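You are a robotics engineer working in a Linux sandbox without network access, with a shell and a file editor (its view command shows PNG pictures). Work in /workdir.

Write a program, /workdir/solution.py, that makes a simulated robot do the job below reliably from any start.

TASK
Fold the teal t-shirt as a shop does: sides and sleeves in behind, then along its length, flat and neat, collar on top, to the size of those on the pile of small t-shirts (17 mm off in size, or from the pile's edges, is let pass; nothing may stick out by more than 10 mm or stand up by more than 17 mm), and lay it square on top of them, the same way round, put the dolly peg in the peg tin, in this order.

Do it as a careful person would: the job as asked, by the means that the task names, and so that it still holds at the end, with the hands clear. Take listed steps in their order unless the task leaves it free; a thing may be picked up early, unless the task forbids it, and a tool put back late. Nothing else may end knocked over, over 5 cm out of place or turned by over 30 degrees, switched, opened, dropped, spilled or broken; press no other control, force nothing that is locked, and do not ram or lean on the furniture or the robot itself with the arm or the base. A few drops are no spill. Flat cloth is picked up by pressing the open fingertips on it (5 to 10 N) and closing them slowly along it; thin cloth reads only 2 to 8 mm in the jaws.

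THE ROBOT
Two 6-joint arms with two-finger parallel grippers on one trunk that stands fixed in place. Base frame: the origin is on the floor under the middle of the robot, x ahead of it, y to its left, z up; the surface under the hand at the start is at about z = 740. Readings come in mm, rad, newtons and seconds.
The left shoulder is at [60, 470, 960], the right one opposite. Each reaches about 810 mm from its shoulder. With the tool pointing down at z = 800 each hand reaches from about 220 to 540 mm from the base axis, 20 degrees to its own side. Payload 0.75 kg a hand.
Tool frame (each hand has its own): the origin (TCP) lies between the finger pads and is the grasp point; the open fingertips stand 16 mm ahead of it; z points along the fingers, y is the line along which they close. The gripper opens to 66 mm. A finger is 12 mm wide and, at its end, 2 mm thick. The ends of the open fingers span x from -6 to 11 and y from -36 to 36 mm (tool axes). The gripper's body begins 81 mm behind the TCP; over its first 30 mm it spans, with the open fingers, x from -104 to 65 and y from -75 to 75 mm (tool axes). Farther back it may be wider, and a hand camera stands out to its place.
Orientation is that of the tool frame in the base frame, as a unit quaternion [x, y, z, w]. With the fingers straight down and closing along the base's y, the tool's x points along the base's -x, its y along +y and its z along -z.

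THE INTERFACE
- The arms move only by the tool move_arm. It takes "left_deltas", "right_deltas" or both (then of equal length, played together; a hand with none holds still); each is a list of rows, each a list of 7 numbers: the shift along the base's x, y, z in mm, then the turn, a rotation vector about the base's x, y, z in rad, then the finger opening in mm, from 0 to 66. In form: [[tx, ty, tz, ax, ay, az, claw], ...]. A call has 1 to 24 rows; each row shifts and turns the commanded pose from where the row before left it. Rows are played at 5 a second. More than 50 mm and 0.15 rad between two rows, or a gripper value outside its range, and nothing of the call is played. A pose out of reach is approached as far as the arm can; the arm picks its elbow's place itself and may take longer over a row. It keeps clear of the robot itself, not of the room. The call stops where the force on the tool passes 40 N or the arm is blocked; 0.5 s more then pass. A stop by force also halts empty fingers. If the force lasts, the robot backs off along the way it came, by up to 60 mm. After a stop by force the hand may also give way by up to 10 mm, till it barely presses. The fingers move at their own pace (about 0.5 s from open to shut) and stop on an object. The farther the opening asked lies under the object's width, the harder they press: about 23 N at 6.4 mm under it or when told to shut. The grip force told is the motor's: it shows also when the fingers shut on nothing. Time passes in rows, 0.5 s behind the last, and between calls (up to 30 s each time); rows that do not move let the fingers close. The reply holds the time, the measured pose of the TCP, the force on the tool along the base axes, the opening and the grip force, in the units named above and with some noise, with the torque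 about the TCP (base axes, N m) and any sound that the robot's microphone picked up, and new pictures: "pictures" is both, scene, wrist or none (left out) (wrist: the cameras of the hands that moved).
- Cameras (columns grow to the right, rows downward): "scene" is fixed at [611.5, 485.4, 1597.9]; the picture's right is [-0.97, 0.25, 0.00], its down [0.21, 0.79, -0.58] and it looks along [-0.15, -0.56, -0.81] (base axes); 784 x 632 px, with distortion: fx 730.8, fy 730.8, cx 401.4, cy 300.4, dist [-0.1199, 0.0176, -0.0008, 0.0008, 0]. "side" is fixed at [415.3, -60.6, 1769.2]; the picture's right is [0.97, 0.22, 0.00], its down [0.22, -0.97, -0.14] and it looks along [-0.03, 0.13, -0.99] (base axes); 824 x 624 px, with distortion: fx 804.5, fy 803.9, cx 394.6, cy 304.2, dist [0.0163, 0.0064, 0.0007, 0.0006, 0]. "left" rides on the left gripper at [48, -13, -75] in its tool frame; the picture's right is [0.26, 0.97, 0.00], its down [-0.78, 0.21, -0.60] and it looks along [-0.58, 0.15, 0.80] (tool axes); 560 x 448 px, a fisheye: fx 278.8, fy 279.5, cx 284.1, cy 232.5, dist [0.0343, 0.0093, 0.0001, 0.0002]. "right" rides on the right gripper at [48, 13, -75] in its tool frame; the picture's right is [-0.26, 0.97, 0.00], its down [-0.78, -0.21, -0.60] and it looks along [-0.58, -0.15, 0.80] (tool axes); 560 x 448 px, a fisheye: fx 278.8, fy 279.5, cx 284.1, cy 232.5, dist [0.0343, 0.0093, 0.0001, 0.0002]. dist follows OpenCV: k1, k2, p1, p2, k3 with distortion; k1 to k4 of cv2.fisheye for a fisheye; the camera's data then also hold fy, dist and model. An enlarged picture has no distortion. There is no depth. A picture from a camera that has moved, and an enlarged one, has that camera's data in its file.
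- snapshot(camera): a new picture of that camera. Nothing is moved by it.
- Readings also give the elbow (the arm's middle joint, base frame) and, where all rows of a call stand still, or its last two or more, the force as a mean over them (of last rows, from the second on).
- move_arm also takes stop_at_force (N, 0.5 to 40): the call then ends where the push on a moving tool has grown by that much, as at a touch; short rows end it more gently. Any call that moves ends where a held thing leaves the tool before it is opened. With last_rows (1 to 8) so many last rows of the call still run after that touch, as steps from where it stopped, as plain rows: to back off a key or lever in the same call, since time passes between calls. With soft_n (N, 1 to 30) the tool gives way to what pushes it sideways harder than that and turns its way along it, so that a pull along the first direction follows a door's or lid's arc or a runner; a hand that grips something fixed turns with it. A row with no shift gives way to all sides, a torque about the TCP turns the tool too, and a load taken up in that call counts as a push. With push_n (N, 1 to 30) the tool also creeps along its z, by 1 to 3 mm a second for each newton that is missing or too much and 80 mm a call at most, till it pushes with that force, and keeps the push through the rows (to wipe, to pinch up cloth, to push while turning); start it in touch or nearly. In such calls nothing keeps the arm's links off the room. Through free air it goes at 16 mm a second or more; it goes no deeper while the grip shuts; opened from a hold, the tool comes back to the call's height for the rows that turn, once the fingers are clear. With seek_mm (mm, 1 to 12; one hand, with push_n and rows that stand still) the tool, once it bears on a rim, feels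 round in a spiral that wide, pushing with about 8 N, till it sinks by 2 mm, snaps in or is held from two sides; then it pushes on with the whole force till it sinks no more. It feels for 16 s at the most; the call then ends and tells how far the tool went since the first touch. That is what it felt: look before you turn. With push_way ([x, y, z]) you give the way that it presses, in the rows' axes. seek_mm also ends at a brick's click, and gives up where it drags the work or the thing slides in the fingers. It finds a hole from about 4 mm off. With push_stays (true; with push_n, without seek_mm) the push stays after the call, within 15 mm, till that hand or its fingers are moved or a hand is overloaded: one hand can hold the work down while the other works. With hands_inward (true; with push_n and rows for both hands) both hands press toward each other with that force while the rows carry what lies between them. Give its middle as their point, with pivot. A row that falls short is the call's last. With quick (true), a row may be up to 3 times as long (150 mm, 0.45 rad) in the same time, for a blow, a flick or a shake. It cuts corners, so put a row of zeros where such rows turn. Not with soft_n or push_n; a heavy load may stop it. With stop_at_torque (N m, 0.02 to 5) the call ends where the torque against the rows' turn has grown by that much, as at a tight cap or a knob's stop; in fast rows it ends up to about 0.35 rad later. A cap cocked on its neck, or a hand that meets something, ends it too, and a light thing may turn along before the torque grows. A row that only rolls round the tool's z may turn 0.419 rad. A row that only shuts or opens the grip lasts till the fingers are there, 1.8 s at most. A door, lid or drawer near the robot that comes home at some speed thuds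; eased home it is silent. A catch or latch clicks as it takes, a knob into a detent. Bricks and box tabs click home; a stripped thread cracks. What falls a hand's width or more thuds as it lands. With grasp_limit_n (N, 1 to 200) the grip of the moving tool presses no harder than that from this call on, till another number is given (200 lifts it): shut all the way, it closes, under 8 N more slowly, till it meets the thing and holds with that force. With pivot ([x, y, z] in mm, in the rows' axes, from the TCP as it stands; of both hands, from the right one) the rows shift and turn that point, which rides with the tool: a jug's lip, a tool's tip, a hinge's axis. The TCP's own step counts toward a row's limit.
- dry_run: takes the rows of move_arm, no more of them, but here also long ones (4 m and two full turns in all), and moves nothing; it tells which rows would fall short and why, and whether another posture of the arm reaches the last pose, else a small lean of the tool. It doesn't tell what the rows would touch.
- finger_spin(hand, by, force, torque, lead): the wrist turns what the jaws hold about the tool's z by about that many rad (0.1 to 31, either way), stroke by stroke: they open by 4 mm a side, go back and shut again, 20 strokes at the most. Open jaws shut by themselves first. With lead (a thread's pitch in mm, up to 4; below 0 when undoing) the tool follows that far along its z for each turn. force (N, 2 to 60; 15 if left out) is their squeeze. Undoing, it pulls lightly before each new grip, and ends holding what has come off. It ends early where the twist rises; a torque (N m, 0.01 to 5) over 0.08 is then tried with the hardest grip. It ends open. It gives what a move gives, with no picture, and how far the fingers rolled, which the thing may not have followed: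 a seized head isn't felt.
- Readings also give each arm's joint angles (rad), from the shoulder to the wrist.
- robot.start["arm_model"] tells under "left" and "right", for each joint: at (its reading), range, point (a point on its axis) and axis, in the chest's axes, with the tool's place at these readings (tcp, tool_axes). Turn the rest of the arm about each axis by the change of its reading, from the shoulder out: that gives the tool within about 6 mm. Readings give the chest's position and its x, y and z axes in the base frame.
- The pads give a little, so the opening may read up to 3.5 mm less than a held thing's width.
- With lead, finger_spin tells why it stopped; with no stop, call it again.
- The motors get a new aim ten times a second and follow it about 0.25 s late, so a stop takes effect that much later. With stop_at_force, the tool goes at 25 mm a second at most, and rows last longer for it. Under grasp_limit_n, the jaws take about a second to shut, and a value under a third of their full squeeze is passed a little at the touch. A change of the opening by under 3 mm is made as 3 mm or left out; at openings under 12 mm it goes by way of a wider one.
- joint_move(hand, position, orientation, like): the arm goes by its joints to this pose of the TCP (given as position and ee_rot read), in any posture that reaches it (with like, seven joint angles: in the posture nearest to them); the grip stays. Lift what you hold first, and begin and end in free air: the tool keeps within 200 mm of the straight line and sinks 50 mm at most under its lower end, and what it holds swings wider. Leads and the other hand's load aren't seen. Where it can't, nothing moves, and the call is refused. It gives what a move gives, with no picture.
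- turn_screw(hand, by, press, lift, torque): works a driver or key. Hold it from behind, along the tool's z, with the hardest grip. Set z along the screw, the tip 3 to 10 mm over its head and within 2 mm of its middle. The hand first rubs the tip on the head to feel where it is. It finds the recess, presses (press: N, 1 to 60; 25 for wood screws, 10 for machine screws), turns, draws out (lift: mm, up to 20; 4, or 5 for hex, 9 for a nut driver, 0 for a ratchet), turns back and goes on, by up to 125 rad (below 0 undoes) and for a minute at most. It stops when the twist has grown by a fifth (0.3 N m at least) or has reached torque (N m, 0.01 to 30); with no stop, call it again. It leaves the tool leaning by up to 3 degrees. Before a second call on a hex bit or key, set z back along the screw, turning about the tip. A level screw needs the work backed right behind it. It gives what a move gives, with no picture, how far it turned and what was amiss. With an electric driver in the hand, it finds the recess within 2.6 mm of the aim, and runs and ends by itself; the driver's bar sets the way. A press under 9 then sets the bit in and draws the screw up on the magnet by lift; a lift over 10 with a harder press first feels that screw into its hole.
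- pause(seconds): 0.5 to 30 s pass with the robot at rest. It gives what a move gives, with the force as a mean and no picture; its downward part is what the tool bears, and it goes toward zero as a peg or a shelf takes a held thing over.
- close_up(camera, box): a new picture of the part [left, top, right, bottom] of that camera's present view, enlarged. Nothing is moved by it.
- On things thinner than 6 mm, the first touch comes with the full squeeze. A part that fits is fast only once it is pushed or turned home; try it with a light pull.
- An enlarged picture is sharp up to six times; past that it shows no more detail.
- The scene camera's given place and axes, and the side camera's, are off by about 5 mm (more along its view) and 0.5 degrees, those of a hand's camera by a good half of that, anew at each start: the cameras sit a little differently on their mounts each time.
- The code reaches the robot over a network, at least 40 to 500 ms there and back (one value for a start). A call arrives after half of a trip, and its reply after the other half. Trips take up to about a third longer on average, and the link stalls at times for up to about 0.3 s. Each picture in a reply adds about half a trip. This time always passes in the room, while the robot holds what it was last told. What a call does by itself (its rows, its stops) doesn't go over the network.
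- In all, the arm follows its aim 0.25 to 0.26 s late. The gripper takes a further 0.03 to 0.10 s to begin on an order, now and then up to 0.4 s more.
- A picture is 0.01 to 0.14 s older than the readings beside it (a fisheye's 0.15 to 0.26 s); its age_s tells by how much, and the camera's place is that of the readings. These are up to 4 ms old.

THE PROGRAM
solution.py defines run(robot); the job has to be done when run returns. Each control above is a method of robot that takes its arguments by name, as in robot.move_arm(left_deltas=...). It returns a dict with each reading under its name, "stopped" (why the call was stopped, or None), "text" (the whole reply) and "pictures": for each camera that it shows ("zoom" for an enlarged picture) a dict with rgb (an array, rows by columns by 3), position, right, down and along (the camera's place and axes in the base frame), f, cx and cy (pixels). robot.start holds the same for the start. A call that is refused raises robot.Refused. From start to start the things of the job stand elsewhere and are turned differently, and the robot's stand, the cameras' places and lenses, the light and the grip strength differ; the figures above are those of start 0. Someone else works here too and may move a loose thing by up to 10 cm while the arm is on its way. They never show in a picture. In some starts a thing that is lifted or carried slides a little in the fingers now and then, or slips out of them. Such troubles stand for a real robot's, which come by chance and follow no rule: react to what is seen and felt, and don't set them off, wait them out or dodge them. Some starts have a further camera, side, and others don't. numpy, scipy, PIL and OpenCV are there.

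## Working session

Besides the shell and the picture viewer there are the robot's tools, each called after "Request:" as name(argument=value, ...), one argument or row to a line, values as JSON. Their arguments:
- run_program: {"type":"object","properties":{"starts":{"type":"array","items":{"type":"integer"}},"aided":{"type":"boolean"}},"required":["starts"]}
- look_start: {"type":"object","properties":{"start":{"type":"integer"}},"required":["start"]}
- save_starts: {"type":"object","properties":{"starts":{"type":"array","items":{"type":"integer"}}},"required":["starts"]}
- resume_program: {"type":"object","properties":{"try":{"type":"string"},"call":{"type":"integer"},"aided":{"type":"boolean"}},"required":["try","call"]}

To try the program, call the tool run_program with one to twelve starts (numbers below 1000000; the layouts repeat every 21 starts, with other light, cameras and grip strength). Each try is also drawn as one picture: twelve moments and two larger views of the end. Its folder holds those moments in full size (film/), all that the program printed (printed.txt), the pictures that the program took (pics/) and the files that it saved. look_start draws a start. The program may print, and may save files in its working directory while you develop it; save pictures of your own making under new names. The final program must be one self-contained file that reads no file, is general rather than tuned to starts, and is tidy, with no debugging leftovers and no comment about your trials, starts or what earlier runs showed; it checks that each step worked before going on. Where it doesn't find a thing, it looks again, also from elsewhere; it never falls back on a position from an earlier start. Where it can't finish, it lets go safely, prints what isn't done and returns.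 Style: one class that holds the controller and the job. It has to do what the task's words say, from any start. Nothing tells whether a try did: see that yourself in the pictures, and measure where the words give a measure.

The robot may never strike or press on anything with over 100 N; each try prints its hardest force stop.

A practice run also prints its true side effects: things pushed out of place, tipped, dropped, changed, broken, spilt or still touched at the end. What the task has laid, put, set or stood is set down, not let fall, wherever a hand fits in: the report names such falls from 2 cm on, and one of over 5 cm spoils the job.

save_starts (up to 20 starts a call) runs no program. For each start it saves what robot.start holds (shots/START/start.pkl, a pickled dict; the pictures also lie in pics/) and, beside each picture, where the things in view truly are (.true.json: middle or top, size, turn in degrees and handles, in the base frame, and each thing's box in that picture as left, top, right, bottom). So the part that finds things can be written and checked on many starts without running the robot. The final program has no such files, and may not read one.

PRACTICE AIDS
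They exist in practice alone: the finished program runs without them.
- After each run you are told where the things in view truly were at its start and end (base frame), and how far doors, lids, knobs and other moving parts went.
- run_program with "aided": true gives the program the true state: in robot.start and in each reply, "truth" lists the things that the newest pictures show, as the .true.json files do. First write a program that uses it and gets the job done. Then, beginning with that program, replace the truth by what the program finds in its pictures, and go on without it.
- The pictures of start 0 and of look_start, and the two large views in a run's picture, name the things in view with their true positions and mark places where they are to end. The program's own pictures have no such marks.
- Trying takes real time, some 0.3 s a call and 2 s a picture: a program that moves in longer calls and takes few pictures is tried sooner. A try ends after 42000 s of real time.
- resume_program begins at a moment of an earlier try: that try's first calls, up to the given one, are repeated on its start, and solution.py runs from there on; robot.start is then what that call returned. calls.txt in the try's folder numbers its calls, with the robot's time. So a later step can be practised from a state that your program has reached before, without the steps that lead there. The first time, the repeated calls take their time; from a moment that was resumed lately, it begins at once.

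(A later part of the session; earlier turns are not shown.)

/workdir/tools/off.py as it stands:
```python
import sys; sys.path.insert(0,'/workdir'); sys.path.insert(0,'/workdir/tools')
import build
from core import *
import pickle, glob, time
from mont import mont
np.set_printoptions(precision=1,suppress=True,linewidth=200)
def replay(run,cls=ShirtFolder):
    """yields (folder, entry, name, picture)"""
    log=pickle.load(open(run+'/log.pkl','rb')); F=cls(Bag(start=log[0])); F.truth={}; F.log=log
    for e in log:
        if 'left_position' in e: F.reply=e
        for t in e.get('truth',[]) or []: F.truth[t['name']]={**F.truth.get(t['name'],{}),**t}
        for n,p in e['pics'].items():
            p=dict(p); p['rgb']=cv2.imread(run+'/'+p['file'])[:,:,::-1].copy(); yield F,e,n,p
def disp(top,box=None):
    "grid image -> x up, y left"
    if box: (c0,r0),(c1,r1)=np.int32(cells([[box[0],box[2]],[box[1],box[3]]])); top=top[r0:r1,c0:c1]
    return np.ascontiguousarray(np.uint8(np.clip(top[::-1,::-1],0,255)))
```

Request:
run_program(
  starts=[0,1,2,3,4,5,6,7,8,9,11,12],
  aided=true,
)

```text
start 0: the program ran to its end; ended at 287 s after 175 calls; force stops 0; side effects: none; picture: runs/013_start0/film.png
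truly, at the start (base frame, mm): teal t-shirt middle [537.0, -149.0, 766.0], its own corners (two of the hem, then the upper outer ends) [[555.0, -156.0, 741.0], [524.0, -97.0, 741.0], [503.0, -60.0, 745.0], [600.0, -225.0, 741.0]], the middle of its top edge [542.0, -34.0, 741.0], 24% lying open; dolly peg middle [365.0, -16.0, 747.0], turned -144.0 degrees; peg tin top [659.0, 114.0, 744.0], turned -96.0 degrees; peg tin middle [659.0, 114.0, 765.0], turned -96.0 degrees
truly, at the end (base frame, mm): teal t-shirt middle [380.0, 11.0, 746.0], its own corners (two of the hem, then the upper outer ends) [[278.0, -240.0, 759.0], [444.0, -18.0, 748.0], [304.0, 260.0, 753.0], [564.0, -113.0, 751.0]], the middle of its top edge [504.0, 127.0, 742.0], 66% lying open; dolly peg middle [543.0, 354.0, 747.0], turned -90.0 degrees; peg tin top [779.0, 314.0, 744.0], turned -91.0 degrees

start 1: the program ran to its end; ended at 257 s after 170 calls; force stops 4, the hardest at 40 N; side effects: child tee on the floor; picture: runs/013_start1/film.png
truly, at the start (base frame, mm): teal t-shirt middle [397.0, -360.0, 766.0], its own corners (two of the hem, then the upper outer ends) [[414.0, -366.0, 741.0], [379.0, -309.0, 741.0], [357.0, -274.0, 745.0], [464.0, -432.0, 741.0]], the middle of its top edge [394.0, -245.0, 741.0], 24% lying open; dolly peg middle [321.0, -199.0, 747.0], turned -173.0 degrees; peg tin top [542.0, -46.0, 744.0], turned -109.0 degrees; peg tin middle [542.0, -46.0, 765.0], turned -109.0 degrees; folded orange t-shirt middle [374.0, -682.0, 792.0], turned -95.0 degrees; folded grey t-shirt middle [385.0, -688.0, 771.0], turned -94.0 degrees; folded yellow t-shirt middle [379.0, -684.0, 750.0], turned -96.0 degrees
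truly, at the end (base frame, mm): teal t-shirt middle [336.0, 270.0, 27.0], its own corners (two of the hem, then the upper outer ends) [[396.0, 233.0, 7.0], [390.0, 313.0, 3.0], [238.0, 417.0, 1.0], [329.0, 174.0, 13.0]], the middle of its top edge [350.0, 286.0, 67.0], 19% lying open; dolly peg middle [701.0, -415.0, 747.0], turned -135.0 degrees; peg tin top [299.0, -301.0, 744.0], turned -179.0 degrees; folded orange t-shirt middle [374.0, -682.0, 792.0], turned -95.0 degrees
b(F)
         ~~~^^^
  File "solution.py", line 13, in job
    c=F.look_at_shirt(); shirt(F,'spread'); fit=shirt_fit(c)[0]; say('fit',fit)
  File "/workdir/core.py", line 900, in look_at_shirt
    raise Unfinished("the teal t-shirt is not in sight")
core.Unfinished: the teal t-shirt is not in sight

start 2: the program ran to its end; ended at 158 s after 95 calls; force stops 0; side effects: none; picture: runs/013_start2/film.png
truly, at the start (base frame, mm): teal t-shirt middle [391.0, -325.0, 766.0], its own corners (two of the hem, then the upper outer ends) [[408.0, -332.0, 741.0], [376.0, -274.0, 741.0], [355.0, -237.0, 745.0], [455.0, -401.0, 741.0]], the middle of its top edge [393.0, -210.0, 741.0], 24% lying open; dolly peg middle [284.0, 20.0, 747.0], turned 141.0 degrees; peg tin top [471.0, -41.0, 744.0], turned -91.0 degrees; peg tin middle [471.0, -41.0, 765.0], turned -91.0 degrees; folded orange t-shirt middle [381.0, -717.0, 792.0], turned -117.0 degrees; folded grey t-shirt middle [387.0, -719.0, 771.0], turned -116.0 degrees; folded yellow t-shirt middle [384.0, -712.0, 750.0], turned -118.0 degrees
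truly, at the end (base frame, mm): teal t-shirt middle [391.0, -325.0, 766.0], its own corners (two of the hem, then the upper outer ends) [[408.0, -332.0, 741.0], [376.0, -274.0, 741.0], [355.0, -237.0, 745.0], [455.0, -401.0, 741.0]], the middle of its top edge [393.0, -210.0, 741.0], 24% lying open; dolly peg middle [284.0, 20.0, 747.0], turned 141.0 degrees; peg tin top [778.0, -271.0, 744.0], turned -46.0 degrees; folded orange t-shirt middle [381.0, -717.0, 792.0], turned -117.0 degrees; folded grey t-shirt middle [387.0, -719.0, 771.0], turned -116.0 degrees; folded yellow t-shirt middle [384.0, -712.0, 750.0], turned -118.0 degrees
olution.py", line 11, in job
    for n in('tin','peg'): F.clear_away(n); say('cleared',n,F.things)
                           ~~~~~~~~~~~~^^^
  File "/workdir/core.py", line 855, in clear_away
    raise Unfinished(f"the {name} could not be set aside")
core.Unfinished: the peg could not be set aside

start 3: the program ran to its end; ended at 301 s after 167 calls; force stops 1, the hardest at 40 N; side effects: none; picture: runs/013_start3/film.png
truly, at the start (base frame, mm): teal t-shirt middle [487.0, -306.0, 766.0], its own corners (two of the hem, then the upper outer ends) [[503.0, -316.0, 741.0], [483.0, -252.0, 741.0], [469.0, -212.0, 745.0], [536.0, -392.0, 741.0]], the middle of its top edge [512.0, -193.0, 741.0], 24% lying open; dolly peg middle [481.0, -50.0, 747.0], turned -76.0 degrees; peg tin top [475.0, 106.0, 744.0], turned 43.0 degrees; peg tin middle [475.0, 106.0, 765.0], turned 43.0 degrees
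truly, at the end (base frame, mm): teal t-shirt middle [488.0, 6.0, 756.0], its own corners (two of the hem, then the upper outer ends) [[602.0, -15.0, 741.0], [493.0, 16.0, 744.0], [344.0, 25.0, 765.0], [696.0, -40.0, 741.0]], the middle of its top edge [498.0, 102.0, 743.0], 36% lying open; dolly peg middle [304.0, -477.0, 747.0], turned -1.0 degrees; peg tin top [790.0, -362.0, 744.0], turned -15.0 degrees

start 4: the program ran to its end; ended at 361 s after 229 calls; force stops 1, the hardest at 40 N; side effects: none; picture: runs/013_start4/film.png
truly, at the start (base frame, mm): teal t-shirt middle [440.0, -165.0, 766.0], its own corners (two of the hem, then the upper outer ends) [[458.0, -172.0, 741.0], [425.0, -114.0, 741.0], [403.0, -78.0, 745.0], [504.0, -240.0, 741.0]], the middle of its top edge [442.0, -51.0, 741.0], 24% lying open; dolly peg middle [240.0, 81.0, 747.0], turned -20.0 degrees; peg tin top [403.0, 161.0, 744.0], turned -61.0 degrees; peg tin middle [403.0, 161.0, 765.0], turned -61.0 degrees
truly, at the end (base frame, mm): teal t-shirt middle [438.0, -31.0, 745.0], its own corners (two of the hem, then the upper outer ends) [[281.0, -187.0, 745.0], [289.0, 72.0, 761.0], [509.0, 216.0, 747.0], [546.0, -262.0, 752.0]], the middle of its top edge [617.0, -14.0, 742.0], 81% lying open; dolly peg middle [396.0, 154.0, 754.0], turned -59.0 degrees; peg tin top [397.0, 156.0, 746.0], turned -60.0 degrees; folded orange t-shirt middle [462.0, -579.0, 792.0], turned -68.0 degrees; folded grey t-shirt middle [472.0, -580.0, 771.0], turned -67.0 degrees; folded yellow t-shirt middle [465.0, -576.0, 750.0], turned -69.0 degrees
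done

start 5: the program ran to its end; ended at 146 s after 116 calls; force stops 1, the hardest at 40 N; side effects: none; picture: runs/013_start5/film.png
truly, at the start (base frame, mm): teal t-shirt middle [335.0, -171.0, 766.0], its own corners (two of the hem, then the upper outer ends) [[350.0, -182.0, 741.0], [334.0, -117.0, 741.0], [324.0, -76.0, 745.0], [377.0, -260.0, 741.0]], the middle of its top edge [368.0, -60.0, 741.0], 24% lying open; dolly peg middle [325.0, 33.0, 747.0], turned 161.0 degrees; peg tin top [470.0, 115.0, 744.0], turned -88.0 degrees; peg tin middle [470.0, 115.0, 765.0], turned -88.0 degrees
truly, at the end (base frame, mm): teal t-shirt middle [690.0, 8.0, 761.0], its own corners (two of the hem, then the upper outer ends) [[680.0, -148.0, 742.0], [740.0, 66.0, 741.0], [669.0, 164.0, 745.0], [696.0, -154.0, 741.0]], the middle of its top edge [710.0, 86.0, 773.0], 24% lying open; dolly peg middle [530.0, 362.0, 747.0], turned 90.0 degrees

start 6: the program ran to its end; ended at 144 s after 103 calls; force stops 1, the hardest at 40 N; side effects: none; picture: runs/013_start6/film.png
truly, at the start (base frame, mm): teal t-shirt middle [494.0, -134.0, 766.0], its own corners (two of the hem, then the upper outer ends) [[512.0, -139.0, 741.0], [475.0, -84.0, 741.0], [451.0, -49.0, 745.0], [564.0, -204.0, 741.0]], the middle of its top edge [488.0, -19.0, 741.0], 24% lying open; dolly peg middle [295.0, 24.0, 747.0], turned -158.0 degrees; peg tin top [654.0, 105.0, 744.0], turned -112.0 degrees; peg tin middle [654.0, 105.0, 765.0], turned -112.0 degrees
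truly, at the end (base frame, mm): teal t-shirt middle [713.0, 39.0, 761.0], its own corners (two of the hem, then the upper outer ends) [[679.0, -109.0, 742.0], [760.0, 97.0, 742.0], [673.0, 129.0, 741.0], [748.0, -119.0, 741.0]], the middle of its top edge [729.0, 134.0, 762.0], 25% lying open; dolly peg middle [466.0, 402.0, 747.0], turned -74.0 degrees; peg tin top [678.0, 344.0, 744.0], turned -120.0 degrees

start 7: the program ran to its end; ended at 533 s after 287 calls; force stops 0; side effects: none; picture: runs/013_start7/film.png
truly, at the start (base frame, mm): teal t-shirt middle [522.0, -88.0, 766.0], its own corners (two of the hem, then the upper outer ends) [[540.0, -90.0, 741.0], [495.0, -42.0, 741.0], [465.0, -12.0, 745.0], [602.0, -145.0, 741.0]], the middle of its top edge [496.0, 24.0, 741.0], 24% lying open; dolly peg middle [338.0, 143.0, 747.0], turned 146.0 degrees; peg tin top [586.0, 206.0, 744.0], turned -104.0 degrees; peg tin middle [586.0, 206.0, 765.0], turned -104.0 degrees
truly, at the end (base frame, mm): teal t-shirt middle [476.0, -646.0, 812.0], its own corners (two of the hem, then the upper outer ends) [[407.0, -723.0, 762.0], [471.0, -603.0, 804.0], [399.0, -585.0, 816.0], [361.0, -750.0, 746.0]], the middle of its top edge [405.0, -674.0, 801.0], 30% lying open; dolly peg middle [595.0, 211.0, 751.0], turned -103.0 degrees; peg tin top [588.0, 209.0, 744.0], turned -103.0 degrees; folded orange t-shirt middle [510.0, -618.0, 792.0], turned -68.0 degrees; folded grey t-shirt middle [520.0, -620.0, 771.0], turned -67.0 degrees; folded yellow t-shirt middle [512.0, -615.0, 750.0], turned -69.0 degrees
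done

start 8: the program ran to its end; ended at 291 s after 170 calls; force stops 1, the hardest at 40 N; side effects: none; picture: runs/013_start8/film.png
truly, at the start (base frame, mm): teal t-shirt middle [554.0, -115.0, 766.0], its own corners (two of the hem, then the upper outer ends) [[572.0, -119.0, 741.0], [533.0, -65.0, 741.0], [508.0, -31.0, 745.0], [626.0, -182.0, 741.0]], the middle of its top edge [543.0, 0.0, 741.0], 24% lying open; dolly peg middle [349.0, 39.0, 747.0], turned -44.0 degrees; peg tin top [552.0, 132.0, 744.0], turned -80.0 degrees; peg tin middle [552.0, 132.0, 765.0], turned -80.0 degrees
truly, at the end (base frame, mm): teal t-shirt middle [376.0, 42.0, 747.0], its own corners (two of the hem, then the upper outer ends) [[453.0, -11.0, 746.0], [313.0, -199.0, 746.0], [461.0, 69.0, 772.0], [256.0, 252.0, 715.0]], the middle of its top edge [474.0, 176.0, 742.0], 54% lying open; dolly peg middle [541.0, 362.0, 747.0], turned -90.0 degrees; peg tin top [765.0, 283.0, 744.0], turned -135.0 degrees; peg tin middle [765.0, 283.0, 765.0], turned -135.0 degrees

start 9: the program ran to its end; ended at 193 s after 140 calls; force stops 0; side effects: none; picture: runs/013_start9/film.png
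truly, at the start (base frame, mm): teal t-shirt middle [474.0, -227.0, 766.0], its own corners (two of the hem, then the upper outer ends) [[488.0, -239.0, 741.0], [477.0, -173.0, 741.0], [470.0, -132.0, 745.0], [509.0, -319.0, 741.0]], the middle of its top edge [515.0, -120.0, 741.0], 24% lying open; dolly peg middle [406.0, 149.0, 747.0], turned -144.0 degrees; peg tin top [558.0, 56.0, 744.0], turned -56.0 degrees; peg tin middle [558.0, 56.0, 765.0], turned -56.0 degrees
truly, at the end (base frame, mm): teal t-shirt middle [376.0, 13.0, 764.0], its own corners (two of the hem, then the upper outer ends) [[379.0, -19.0, 794.0], [477.0, 18.0, 746.0], [498.0, -23.0, 741.0], [345.0, -54.0, 771.0]], the middle of its top edge [421.0, 90.0, 756.0], 22% lying open; dolly peg middle [579.0, 318.0, 747.0], turned -90.0 degrees; peg tin top [797.0, 257.0, 744.0], turned -91.0 degrees

start 11: the program ran to its end; ended at 277 s after 174 calls; force stops 0; side effects: none; picture: runs/013_start11/film.png
truly, at the start (base frame, mm): teal t-shirt middle [509.0, -184.0, 766.0], its own corners (two of the hem, then the upper outer ends) [[527.0, -191.0, 741.0], [493.0, -133.0, 741.0], [471.0, -97.0, 745.0], [575.0, -258.0, 741.0]], the middle of its top edge [508.0, -69.0, 741.0], 24% lying open; dolly peg middle [326.0, 35.0, 747.0], turned 125.0 degrees; peg tin top [488.0, 86.0, 744.0], turned -108.0 degrees; peg tin middle [488.0, 86.0, 765.0], turned -108.0 degrees
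truly, at the end (base frame, mm): teal t-shirt middle [384.0, -9.0, 749.0], its own corners (two of the hem, then the upper outer ends) [[548.0, -166.0, 742.0], [598.0, 78.0, 743.0], [244.0, 152.0, 748.0], [279.0, -203.0, 754.0]], the middle of its top edge [299.0, -25.0, 768.0], 68% lying open; dolly peg middle [542.0, 319.0, 747.0], turned 89.0 degrees; peg tin top [794.0, 258.0, 744.0], turned -90.0 degrees

start 12: the program ran to its end; ended at 244 s after 146 calls; force stops 1, the hardest at 40 N; side effects: none; picture: runs/013_start12/film.png
truly, at the start (base frame, mm): teal t-shirt middle [408.0, -40.0, 766.0], its own corners (two of the hem, then the upper outer ends) [[427.0, -41.0, 741.0], [379.0, 5.0, 741.0], [348.0, 33.0, 745.0], [492.0, -92.0, 741.0]], the middle of its top edge [376.0, 71.0, 741.0], 24% lying open; dolly peg middle [336.0, 236.0, 747.0], turned 1.0 degrees; peg tin top [575.0, 234.0, 744.0], turned -88.0 degrees; peg tin middle [575.0, 234.0, 765.0], turned -88.0 degrees
truly, at the end (base frame, mm): teal t-shirt middle [431.0, -19.0, 746.0], its own corners (two of the hem, then the upper outer ends) [[283.0, 97.0, 766.0], [295.0, -164.0, 746.0], [563.0, -199.0, 746.0], [503.0, 207.0, 741.0]], the middle of its top edge [615.0, -11.0, 742.0], 79% lying open; dolly peg middle [375.0, 405.0, 747.0], turned 1.0 degrees; peg tin top [550.0, 406.0, 744.0], turned -90.0 degrees; peg tin middle [550.0, 406.0, 765.0], turned -90.0 degrees
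```

```bash
cd /workdir; ls; ls runs | tail -15; wc -l src/*.py solution.py dev.py; cat solution.py; cat tools/maps.py
```

```text
__pycache__
build.py
cam.py
core.py
dev.py
lib.py
pics
runs
shots
solution.py
src
start0
tools
view
012_start2
012_start3
012_start5
013_start0
013_start1
013_start11
013_start12
013_start2
013_start3
013_start4
013_start5
013_start6
013_start7
013_start8
013_start9
  194 src/a_geometry.py
  205 src/b_vision.py
   55 src/b_wshirt.py
  208 src/c_control.py
  223 src/d_things.py
  278 src/e_cloth.py
   30 solution.py
   46 dev.py
 1239 total
import sys; sys.path.insert(0,'/workdir')
from dev import *
STARTS=[0,1,2,3,4,5,6,7,8,9,11,12]
v=STARTS.index(START) if START in STARTS else 0
class X(ShirtFolder):
    DEPTH=(10,14,18)[v%3]; OPENING=(30,36,42)[v%3]; STROKE=(0,30)[v//3%2]; LOW=(6,12)[v//6]; PARTING=26; LAY_STEP=(45,30)[v%2]; SLACK=4; ARCH=.8; BITE=(34,42)[v%2]
    def peek(s): s.robot.snapshot(camera='scene')
def job(F):
    F.survey(); say('things',F.things)
    x0=next(x for x in range(275,400,5) if sample(F.room,np.array([[x,150.],[x,-150]])).min()>18); F.bench=vec(x0,0,0); say('bench',F.bench)
    for n in('tin','peg'): F.clear_away(n); say('cleared',n,F.things)
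    for k in range(6):
        c=F.look_at_shirt(); shirt(F,'spread'); fit=shirt_fit(c)[0]; say('fit',fit)
        if fit.score>620 and c.area>100000 and len(c.duck)<30 and abs(wrap(fit.at[2]))<.4: break
        if not F.spread_once(c): F.put_down()
    else: return
    at=F.frame(c,fit.at); say('frame',at)
    if not F.pull_sleeves(c,at): F.put_down()
    c=F.look_at_shirt(); shirt(F,'sleeves'); at=F.frame(c,at); say('frame',at)
    for i,h in enumerate(HANDS):
        if not F.fold_side(c,at,h,i): F.put_down()
        c=F.look_at_shirt(); shirt(F,'side')
    at=F.frame(c,at); say('frame',at)
    if not F.fold_hem(c,at): F.put_down()
    pile=F.pile_place(); say('pile',pile)
    c=F.look_at_shirt(); shirt(F,'hem')
    if not F.put_on_pile(c,at,pile): F.put_down()
    vs=[F.look_at('right',vec(*pile[:2],820),300,a) for a in(0,.8)]; F.cloth=cloth_map([x for x in vs if x],PILE_TOP+15); shirt(F,'pile')
    F.put_tin_back(); F.put_peg_in_tin(); F.travel({}); print('done')
def run(robot): launch(robot,X,job)
from off import *
# maps.py out cols width runs...
out,cols,w=sys.argv[1],int(sys.argv[2]),int(sys.argv[3]); ims=[]
lo,hi=(int(os.environ.get(k,d)) for k,d in(('LO',0),('HI',99))) if (os:=__import__('os')) else 0
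for r in sys.argv[4:]:
    row=[]
    for f in sorted(glob.glob(r+'/m[0-9]*.pkl'))[lo:hi]:
        c=pickle.load(open(f,'rb')); im=c.top[:,:,::-1].copy()
        if os.environ.get('OUT'): cv2.polylines(im,[np.int32(cells(c.outline))],True,(0,0,255),1)
        y=c.centre[1] if abs(c.centre[1])>120 else 0; y=np.clip(y,-650,300)
        im=disp(im,(210,810,y-300,y+300)); im=cv2.resize(im,(w,w),interpolation=cv2.INTER_CUBIC)
        cv2.putText(im,f"{r.split('start')[-1]}:{c.n} {c.tag} {c.area/1000:.0f}k z{c.truth.get('top_z',740)-740:.0f}",(3,14),0,.45,(0,0,200),1); row.append(im)
    ims+=row+[np.zeros((w,w,3),np.uint8)]*(-len(row)%cols)
cv2.imwrite(out,mont(ims,cols,w))
```

```bash
cd /workdir; cat src/e_cloth.py
```

```text
    # ---- Handling cloth

    def look_at_shirt(self):
        """Map the shirt from above, from more places where some of its outline is hidden."""
        views, before = [], self.cloth
        shift = vec(0, np.clip(before.centre[1], -110, 110), 0, 0, 0, 0)
        for pose in (BENCH, OVER, ACROSS, WIDE):
            views += self.look_from({hand: self.own(hand, pose) + shift * (pose is BENCH) for hand in HANDS})
            if pose is BENCH:
                views += [self.view(name) for name in self.robot.start["pictures"] if name not in HANDS]
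            cloth = cloth_map(views)
            if cloth and (cloth.hidden < 0.02 or pose is WIDE):
                self.cloth = cloth
                return cloth
        raise Unfinished("the teal t-shirt is not in sight")

    def pinch_poses(self, bites):
        """The poses for bites: a point on the cloth's edge, the way out there, and how deep and along what to close."""
        likes = {}
        for hand, bite in bites.items():
            home = outward(hand, bite.point)
            likes[hand] = home + wrap(bite.closing + np.pi / 2 - home, np.pi), 0.1
        middles = {hand: bite.point - bite.depth * bite.out for hand, bite in bites.items()}
        poses = poses_at({h: vec(*(middles[h] + 4 * way(outward(h, middles[h]))), self.arms[h].floor) for h in bites}, likes)
        for hand in poses or ():
            poses[hand][:2] = middles[hand] + 4 * way(poses[hand][3])
        return poses

    def edge_shift(self, view, point):
        """How far the cloth's edge about a point lies from the map's in a close view."""
        patch = point + GRID[:56, :56] - GRID[28, 28]
        seen = from_above(view, view.free & (view.masks.teal | ~view.masks.dark), TABLE + 6, patch) > 0.99
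        seen &= norm(patch - point) < 50
        cloth = from_above(view, view.masks.teal, TABLE + 6, patch)[seen]
        shifts = [vec(*shift) for shift in product(np.arange(-16, 17, 2), repeat=2)]
        return min(shifts, key=lambda s: abs(sample(self.cloth.mask, patch[seen] - s) - cloth).sum() + 0.25 * s @ s)

    def pinch(self, bites):
        """Press the open fingertips on the cloth and close them. Returns whether every hand holds cloth."""
        poses = self.pinch_poses(bites)
        if poses is None or not self.travel({hand: pose + raised(42) for hand, pose in poses.items()}, self.OPENING):
            return False
        for hand, pose in poses.items():
            pose[:2] += self.edge_shift(self.view(hand), bites[hand].point)
        self.move({hand: [(pose + raised(20), bites[hand].opening), pose - raised(2)] for hand, pose in poses.items()}, step=15)
        for _ in range(4):
            deeper = {}
            for hand in poses:
                reach = norm(self.tip(hand)[:2] - SHOULDER[hand][:2])
                push = self.reply[hand + "_wrist_force"][2] - 2000 / reach
                if push < 4.5 and self.arms[hand].pose[2] > TABLE - 22:
                    deeper[hand] = [self.arms[hand].pose - raised((8 - push) * reach ** 2 / 440e3)]
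            if not deeper or not self.move(deeper):
                break
        self.move({hand: [(None, 0)] for hand in poses})
        for hand in poses:
            self.arms[hand].pinched = self.arms[hand].pose[3:5].copy()
            self.arms[hand].floor = min(self.tip(hand)[2], TABLE + 8, self.arms[hand].floor + 3)
        return self.holds(poses)

    def holds(self, hands):
        return all(self.arms[hand].grip == 0 and self.gap(hand) > 0.8 for hand in hands)

    def lead(self, tracks, spin=0.0, step=45.0):
        """Lead the held cloth along tracks (x, y, height over the table), turning the hands by spin on the way."""
        plan = {hand: [] for hand in tracks}
        for stops in zip(*tracks.values()):
            for hand in tracks:
                self.arms[hand].pinched[0] += spin / len(tracks[hand])
            tips = {hand: vec(*stop) + vec(0, 0, self.arms[hand].floor) for hand, stop in zip(tracks, stops)}
            likes = {hand: self.arms[hand].pinched for hand in tracks}
            for _ in range(40):
                poses = poses_at(tips, likes)
                if poses:
                    break
                tips = {hand: tip - 4 * vec(*way(outward(hand, tip)), 0) for hand, tip in tips.items()}
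            else:
                return False
            for hand in tracks:
                plan[hand].append(poses[hand])
        return self.move(plan, step) and self.holds(tracks)

    def release(self, strokes):
        """Open, and stroke each hand's pinch flat on the way out."""
        plan = {}
        for hand, stroke in strokes.items():
            pose = self.arms[hand].pose
            out = self.between(hand, pose, pose + vec(*stroke, 0, 0, 0, 0), 0.999)
            plan[hand] = [(None, self.PARTING), out, out + raised(50)]
        self.move(plan, step=25)

    def put_down(self):
        """After a slip or a miss, lay what the hands still hold down toward the robot, and let go."""
        holding = [hand for hand in HANDS if self.holds([hand])]
        empty = [hand for hand in HANDS if hand not in holding]
        height = max([self.tip(hand)[2] - TABLE for hand in holding], default=0)
        if height > 120 and empty:
            self.move({empty[0]: [self.arms[empty[0]].pose + raised(30), self.own(empty[0], REST)]})
            self.lead({holding[0]: [self.on_bench(400, 0, 470), self.on_bench(0, 0, 14)]})
        elif height > 30:
            self.lead({hand: [vec(*self.tip(hand)[:2], 20)] for hand in holding})
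        self.release({hand: vec(0, 0) for hand in HANDS if self.arms[hand].grip < 10} or {"left": vec(0, 0)})

    def on_bench(self, x, y, height):
        return place(vec(x, y, height), self.bench)

    def corner_bite(self, corner, depth=None):
        return Bag(point=corner.point, out=corner.out, depth=depth or self.DEPTH, closing=bearing(corner.out), opening=self.OPENING)

    def lay(self, bites, width=None):
        """Take the shirt by two points, let it hang, pull it taut, and lay it out toward the robot."""
        if not self.pinch(bites):
            return False
        held = {hand: self.tip(hand)[:2] for hand in HANDS}
        span = held["left"] - held["right"]
        spin, half = wrap(self.bench[2] + np.pi / 2 - bearing(span)), max(norm(span) / 2, 90)

        def abreast(*stops):
            return {hand: [self.on_bench(x, SIDE[hand] * half, z) for x, z in stops] for hand in HANDS}

        middle = (held["left"] + held["right"]) / 2
        tracks = {hand: [vec(*held[hand], 60)] for hand in HANDS}
        for share in (0.5, 1):
            centre = middle + share * (self.on_bench(330, 0, 0)[:2] - middle)
            for hand in HANDS:
                tracks[hand].append(vec(*(centre + SIDE[hand] * half * way(bearing(span) + share * spin)), 60 + share * (HANG - 60)))
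        if not self.lead(tracks, spin):
            return False
        while half < (width or 460) / 2:
            apart, half = norm(self.tip("left") - self.tip("right")), half + 11
            if not self.lead(abreast((330, HANG))):
                return False
            if norm(self.tip("left") - self.tip("right")) - apart < 11 and 2 * half - norm(self.tip("left") - self.tip("right")) > 12:
                half -= 7
                break
        far = next(x for x in np.arange(520, 300, -10) if poses_at(
            {hand: track[0] + vec(0, 0, TABLE + 4) for hand, track in abreast((x, HANG)).items()}, {h: (0, 1.3) for h in HANDS}))
        self.lead(abreast((far, HANG)))
        self.peek()
        if not self.lead(abreast((far - 90, HANG - 70), (50, 45), (0, self.LOW)), step=self.LAY_STEP):
            return False
        self.release({hand: -self.STROKE * way(self.bench[2]) for hand in HANDS})
        return True

    def drag(self, hand, bite, goal):
        """Pull the shirt over the table by one point."""
        if not self.pinch({hand: bite}):
            return False
        if not self.lead({hand: [vec(*self.tip(hand)[:2], 30), vec(*goal, 30), vec(*goal, 12)]}):
            return False
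        self.release({hand: vec(0, 0)})
        return True

    def free_pair(self, cloth):
        """Two corners to hang a crumpled shirt by: a heap's farthest apart, else those that last hung free."""
        def merit(pair):
            span = pair[0].point - pair[1].point
            if cloth.area < 55000:
                return norm(span) + 60 * (pair[0].sharp + pair[1].sharp) + 30 * np.sign(span[1])
            beyond = ((cloth.outline - pair[0].point) @ -left_of(unit(span))).max()
            ahead = sum(unplace(corner.point, self.bench)[0] for corner in pair)
            return 0.5 * ahead + 200 * (pair[0].sharp + pair[1].sharp) - abs(norm(span) - 305) - beyond - 1000 * (span[1] < 0)

        return sorted(permutations(corners(cloth), 2), key=merit, reverse=True)

    def spread_once(self, cloth):
        for pair in self.free_pair(cloth)[:12]:
            bites = {hand: self.corner_bite(corner) for hand, corner in zip(HANDS, pair)}
            if cloth.area < 55000:
                for bite in bites.values():
                    bite.depth, bite.opening, bite.closing = 24, 56, bite.closing + np.pi / 2
            if self.pinch_poses(bites):
                return self.lay(bites)
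            for hand, other in (HANDS, HANDS[::-1]):
                if not self.pinch_poses({hand: bites[hand]}) and self.pinch_poses({other: bites[hand]}):
                    return self.drag(other, bites[hand], self.on_bench(170, SIDE[hand] * 70, 0)[:2])
        corner = min(corners(cloth), key=lambda corner: norm(corner.point - self.on_bench(100, 0, 0)[:2]))
        goal = corner.point + 130 * unit(self.on_bench(150, 0, 0)[:2] - cloth.centre)
        return self.drag(self.nearer_hand(corner.point), self.corner_bite(corner), goal)

    # ---- Folding

    def frame(self, cloth, at):
        """The shirt's frame made exact: along its straight sides, from the middle of its near end."""
        for _ in range(2):
            local = unplace(cloth.outline, at)
            hem = np.percentile(local[abs(local[:, 1]) < 70, 0], 25)
            lower = local[(local[:, 0] > hem + 40) & (local[:, 0] < hem + 190)]
            lines = [np.polyfit(*(lower[side * lower[:, 1] > 0] - vec(hem, 0)).T, 1) for side in (1, -1)]
            slope, middle = np.mean(lines, axis=0)
            at = vec(*place(vec(hem, middle), at), at[2] + slope)
        return at

    def edge_bite(self, cloth, at, toward, closing=None, within=(-np.inf, np.inf), **how):
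        """A bite at the outline's farthest point toward an angle (shirt's frame), within a stretch of its length."""
        local = unplace(cloth.outline, at)
        reach = np.where((local[:, 0] > within[0]) & (local[:, 0] < within[1]), local @ way(toward), -np.inf)
        point = cloth.outline[reach > reach.max() - 1.5].mean(0)
        closing = toward if closing is None else closing
        return Bag(**{"point": point, "out": way(at[2] + toward), "closing": at[2] + closing, "depth": self.DEPTH,
                      "opening": self.OPENING, **how})

    def pull_sleeves(self, cloth, at):
        """Pull both sleeves out at once."""
        top = unplace(cloth.outline, at)[:, 0].max()
        bites = {hand: self.edge_bite(cloth, at, SIDE[hand] * 1.5, within=(top - 215, top - 70)) for hand in HANDS}
        if not self.pinch(bites):
            return False
        tracks = {}
        for hand, bite in bites.items():
            start = unplace(self.tip(hand)[:2], at)
            end = vec(np.clip(start[0] + 10, top - 170, top - 125), SIDE[hand] * np.clip(abs(start[1]) + 50, 0, 226))
            tracks[hand] = [place(vec(*stop), at) for stop in ((*start, 35), (*end, 30), (*end, self.LOW))]
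        if not self.lead(tracks, step=25):
            return False
        self.release({hand: self.STROKE * way(at[2] + SIDE[hand] * 1.5) for hand in HANDS})
        return True

    def fold_over(self, bites, edge, inward, landing):
        """Fold the cloth over by two bites so that its new edge runs through a point, square to the way inward."""
        if not self.pinch(bites):
            return False
        tracks = {}
        for hand in bites:
            start = self.tip(hand)[:2]
            radius = (edge - start) @ inward - self.SLACK
            tracks[hand] = [vec(*(start + inward * radius * (1 - np.cos(a))),
                                self.ARCH * radius * np.sin(a) + landing[hand] * min(a / 1.5, 1))
                            for a in np.arange(1, 7) * np.pi / 6]
        if not self.lead(tracks, step=30):
            return False
        self.peek()
        self.release({hand: self.STROKE * inward for hand in bites})
        return True

    def fold_side(self, cloth, at, hand, second):
        side, other = SIDE[hand], HANDS[hand == "left"]
        bites = {hand: self.edge_bite(cloth, at, side * 1.45, within=(180, 360)),
                 other: self.edge_bite(cloth, at, side * 2.36, within=(-50, 60))}
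        return self.fold_over(bites, place(vec(0, side * 93), at), -side * way(at[2] + np.pi / 2),
                              {hand: self.LOW + 4 + 8 * second, other: self.LOW + 2})

    def fold_hem(self, cloth, at):
        top = unplace(cloth.outline, at)[:, 0].max()
        bites = {hand: self.edge_bite(cloth, at, SIDE[hand] * 2.36, SIDE[hand] * 1.17, (-50, 60), depth=18, opening=44) for hand in HANDS}
        return self.fold_over(bites, place(vec(top - 234, 0), at), way(at[2]), {hand: self.LOW + 14 for hand in HANDS})

    def pile_place(self):
        """The pile's place, its x toward the collars."""
        at = self.locate("pile", "right")
        view = self.view("right")
        top = from_above(view, view.masks.pile, PILE_TOP - 5)
        return max((at, at + vec(0, 0, np.pi)), key=lambda at: top[draw(place(FOLDED, at))].mean())

    def put_on_pile(self, cloth, at, pile):
        local = unplace(cloth.outline, at)
        start, length = local[:, 0].min(), np.ptp(local[:, 0])
        middle = local[(local[:, 0] > start + 20) & (local[:, 0] < start + 150), 1]
        middle = (np.percentile(middle, 25) + np.percentile(middle, 75)) / 2
        edge = local[abs(local[:, 1] - middle) < 15, 0].min()
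        bite = Bag(point=place(vec(edge, middle), at), out=-way(at[2]), closing=at[2], depth=self.BITE - 25, opening=50)
        if not self.pinch({"right": bite}):
            return False
        held, rest = self.tip("right")[:2], PILE_TOP - TABLE
        end = -length / 2 + 12
        if not self.lead({"right": [vec(*held, 50), vec(*(held + 70 * way(at[2])), length + 20)]}):
            return False
        self.peek()
        if not self.lead({"right": [vec(*(held + 70 * way(at[2]) + place(vec(end + length, 0), pile)) / 2, rest + length + 30),
                                    place(vec(end + length + 25, 0, rest + length + 15), pile)]}, wrap(pile[2] - at[2]) - np.pi, 35):
            return False
        self.peek()
        if not self.lead({"right": [place(vec(end + 25, 0, rest + 30), pile), place(vec(end, 0, rest + 14), pile)]}, step=25):
            return False
        self.peek()
        self.release({"right": -self.STROKE * way(pile[2])})
        return True
```

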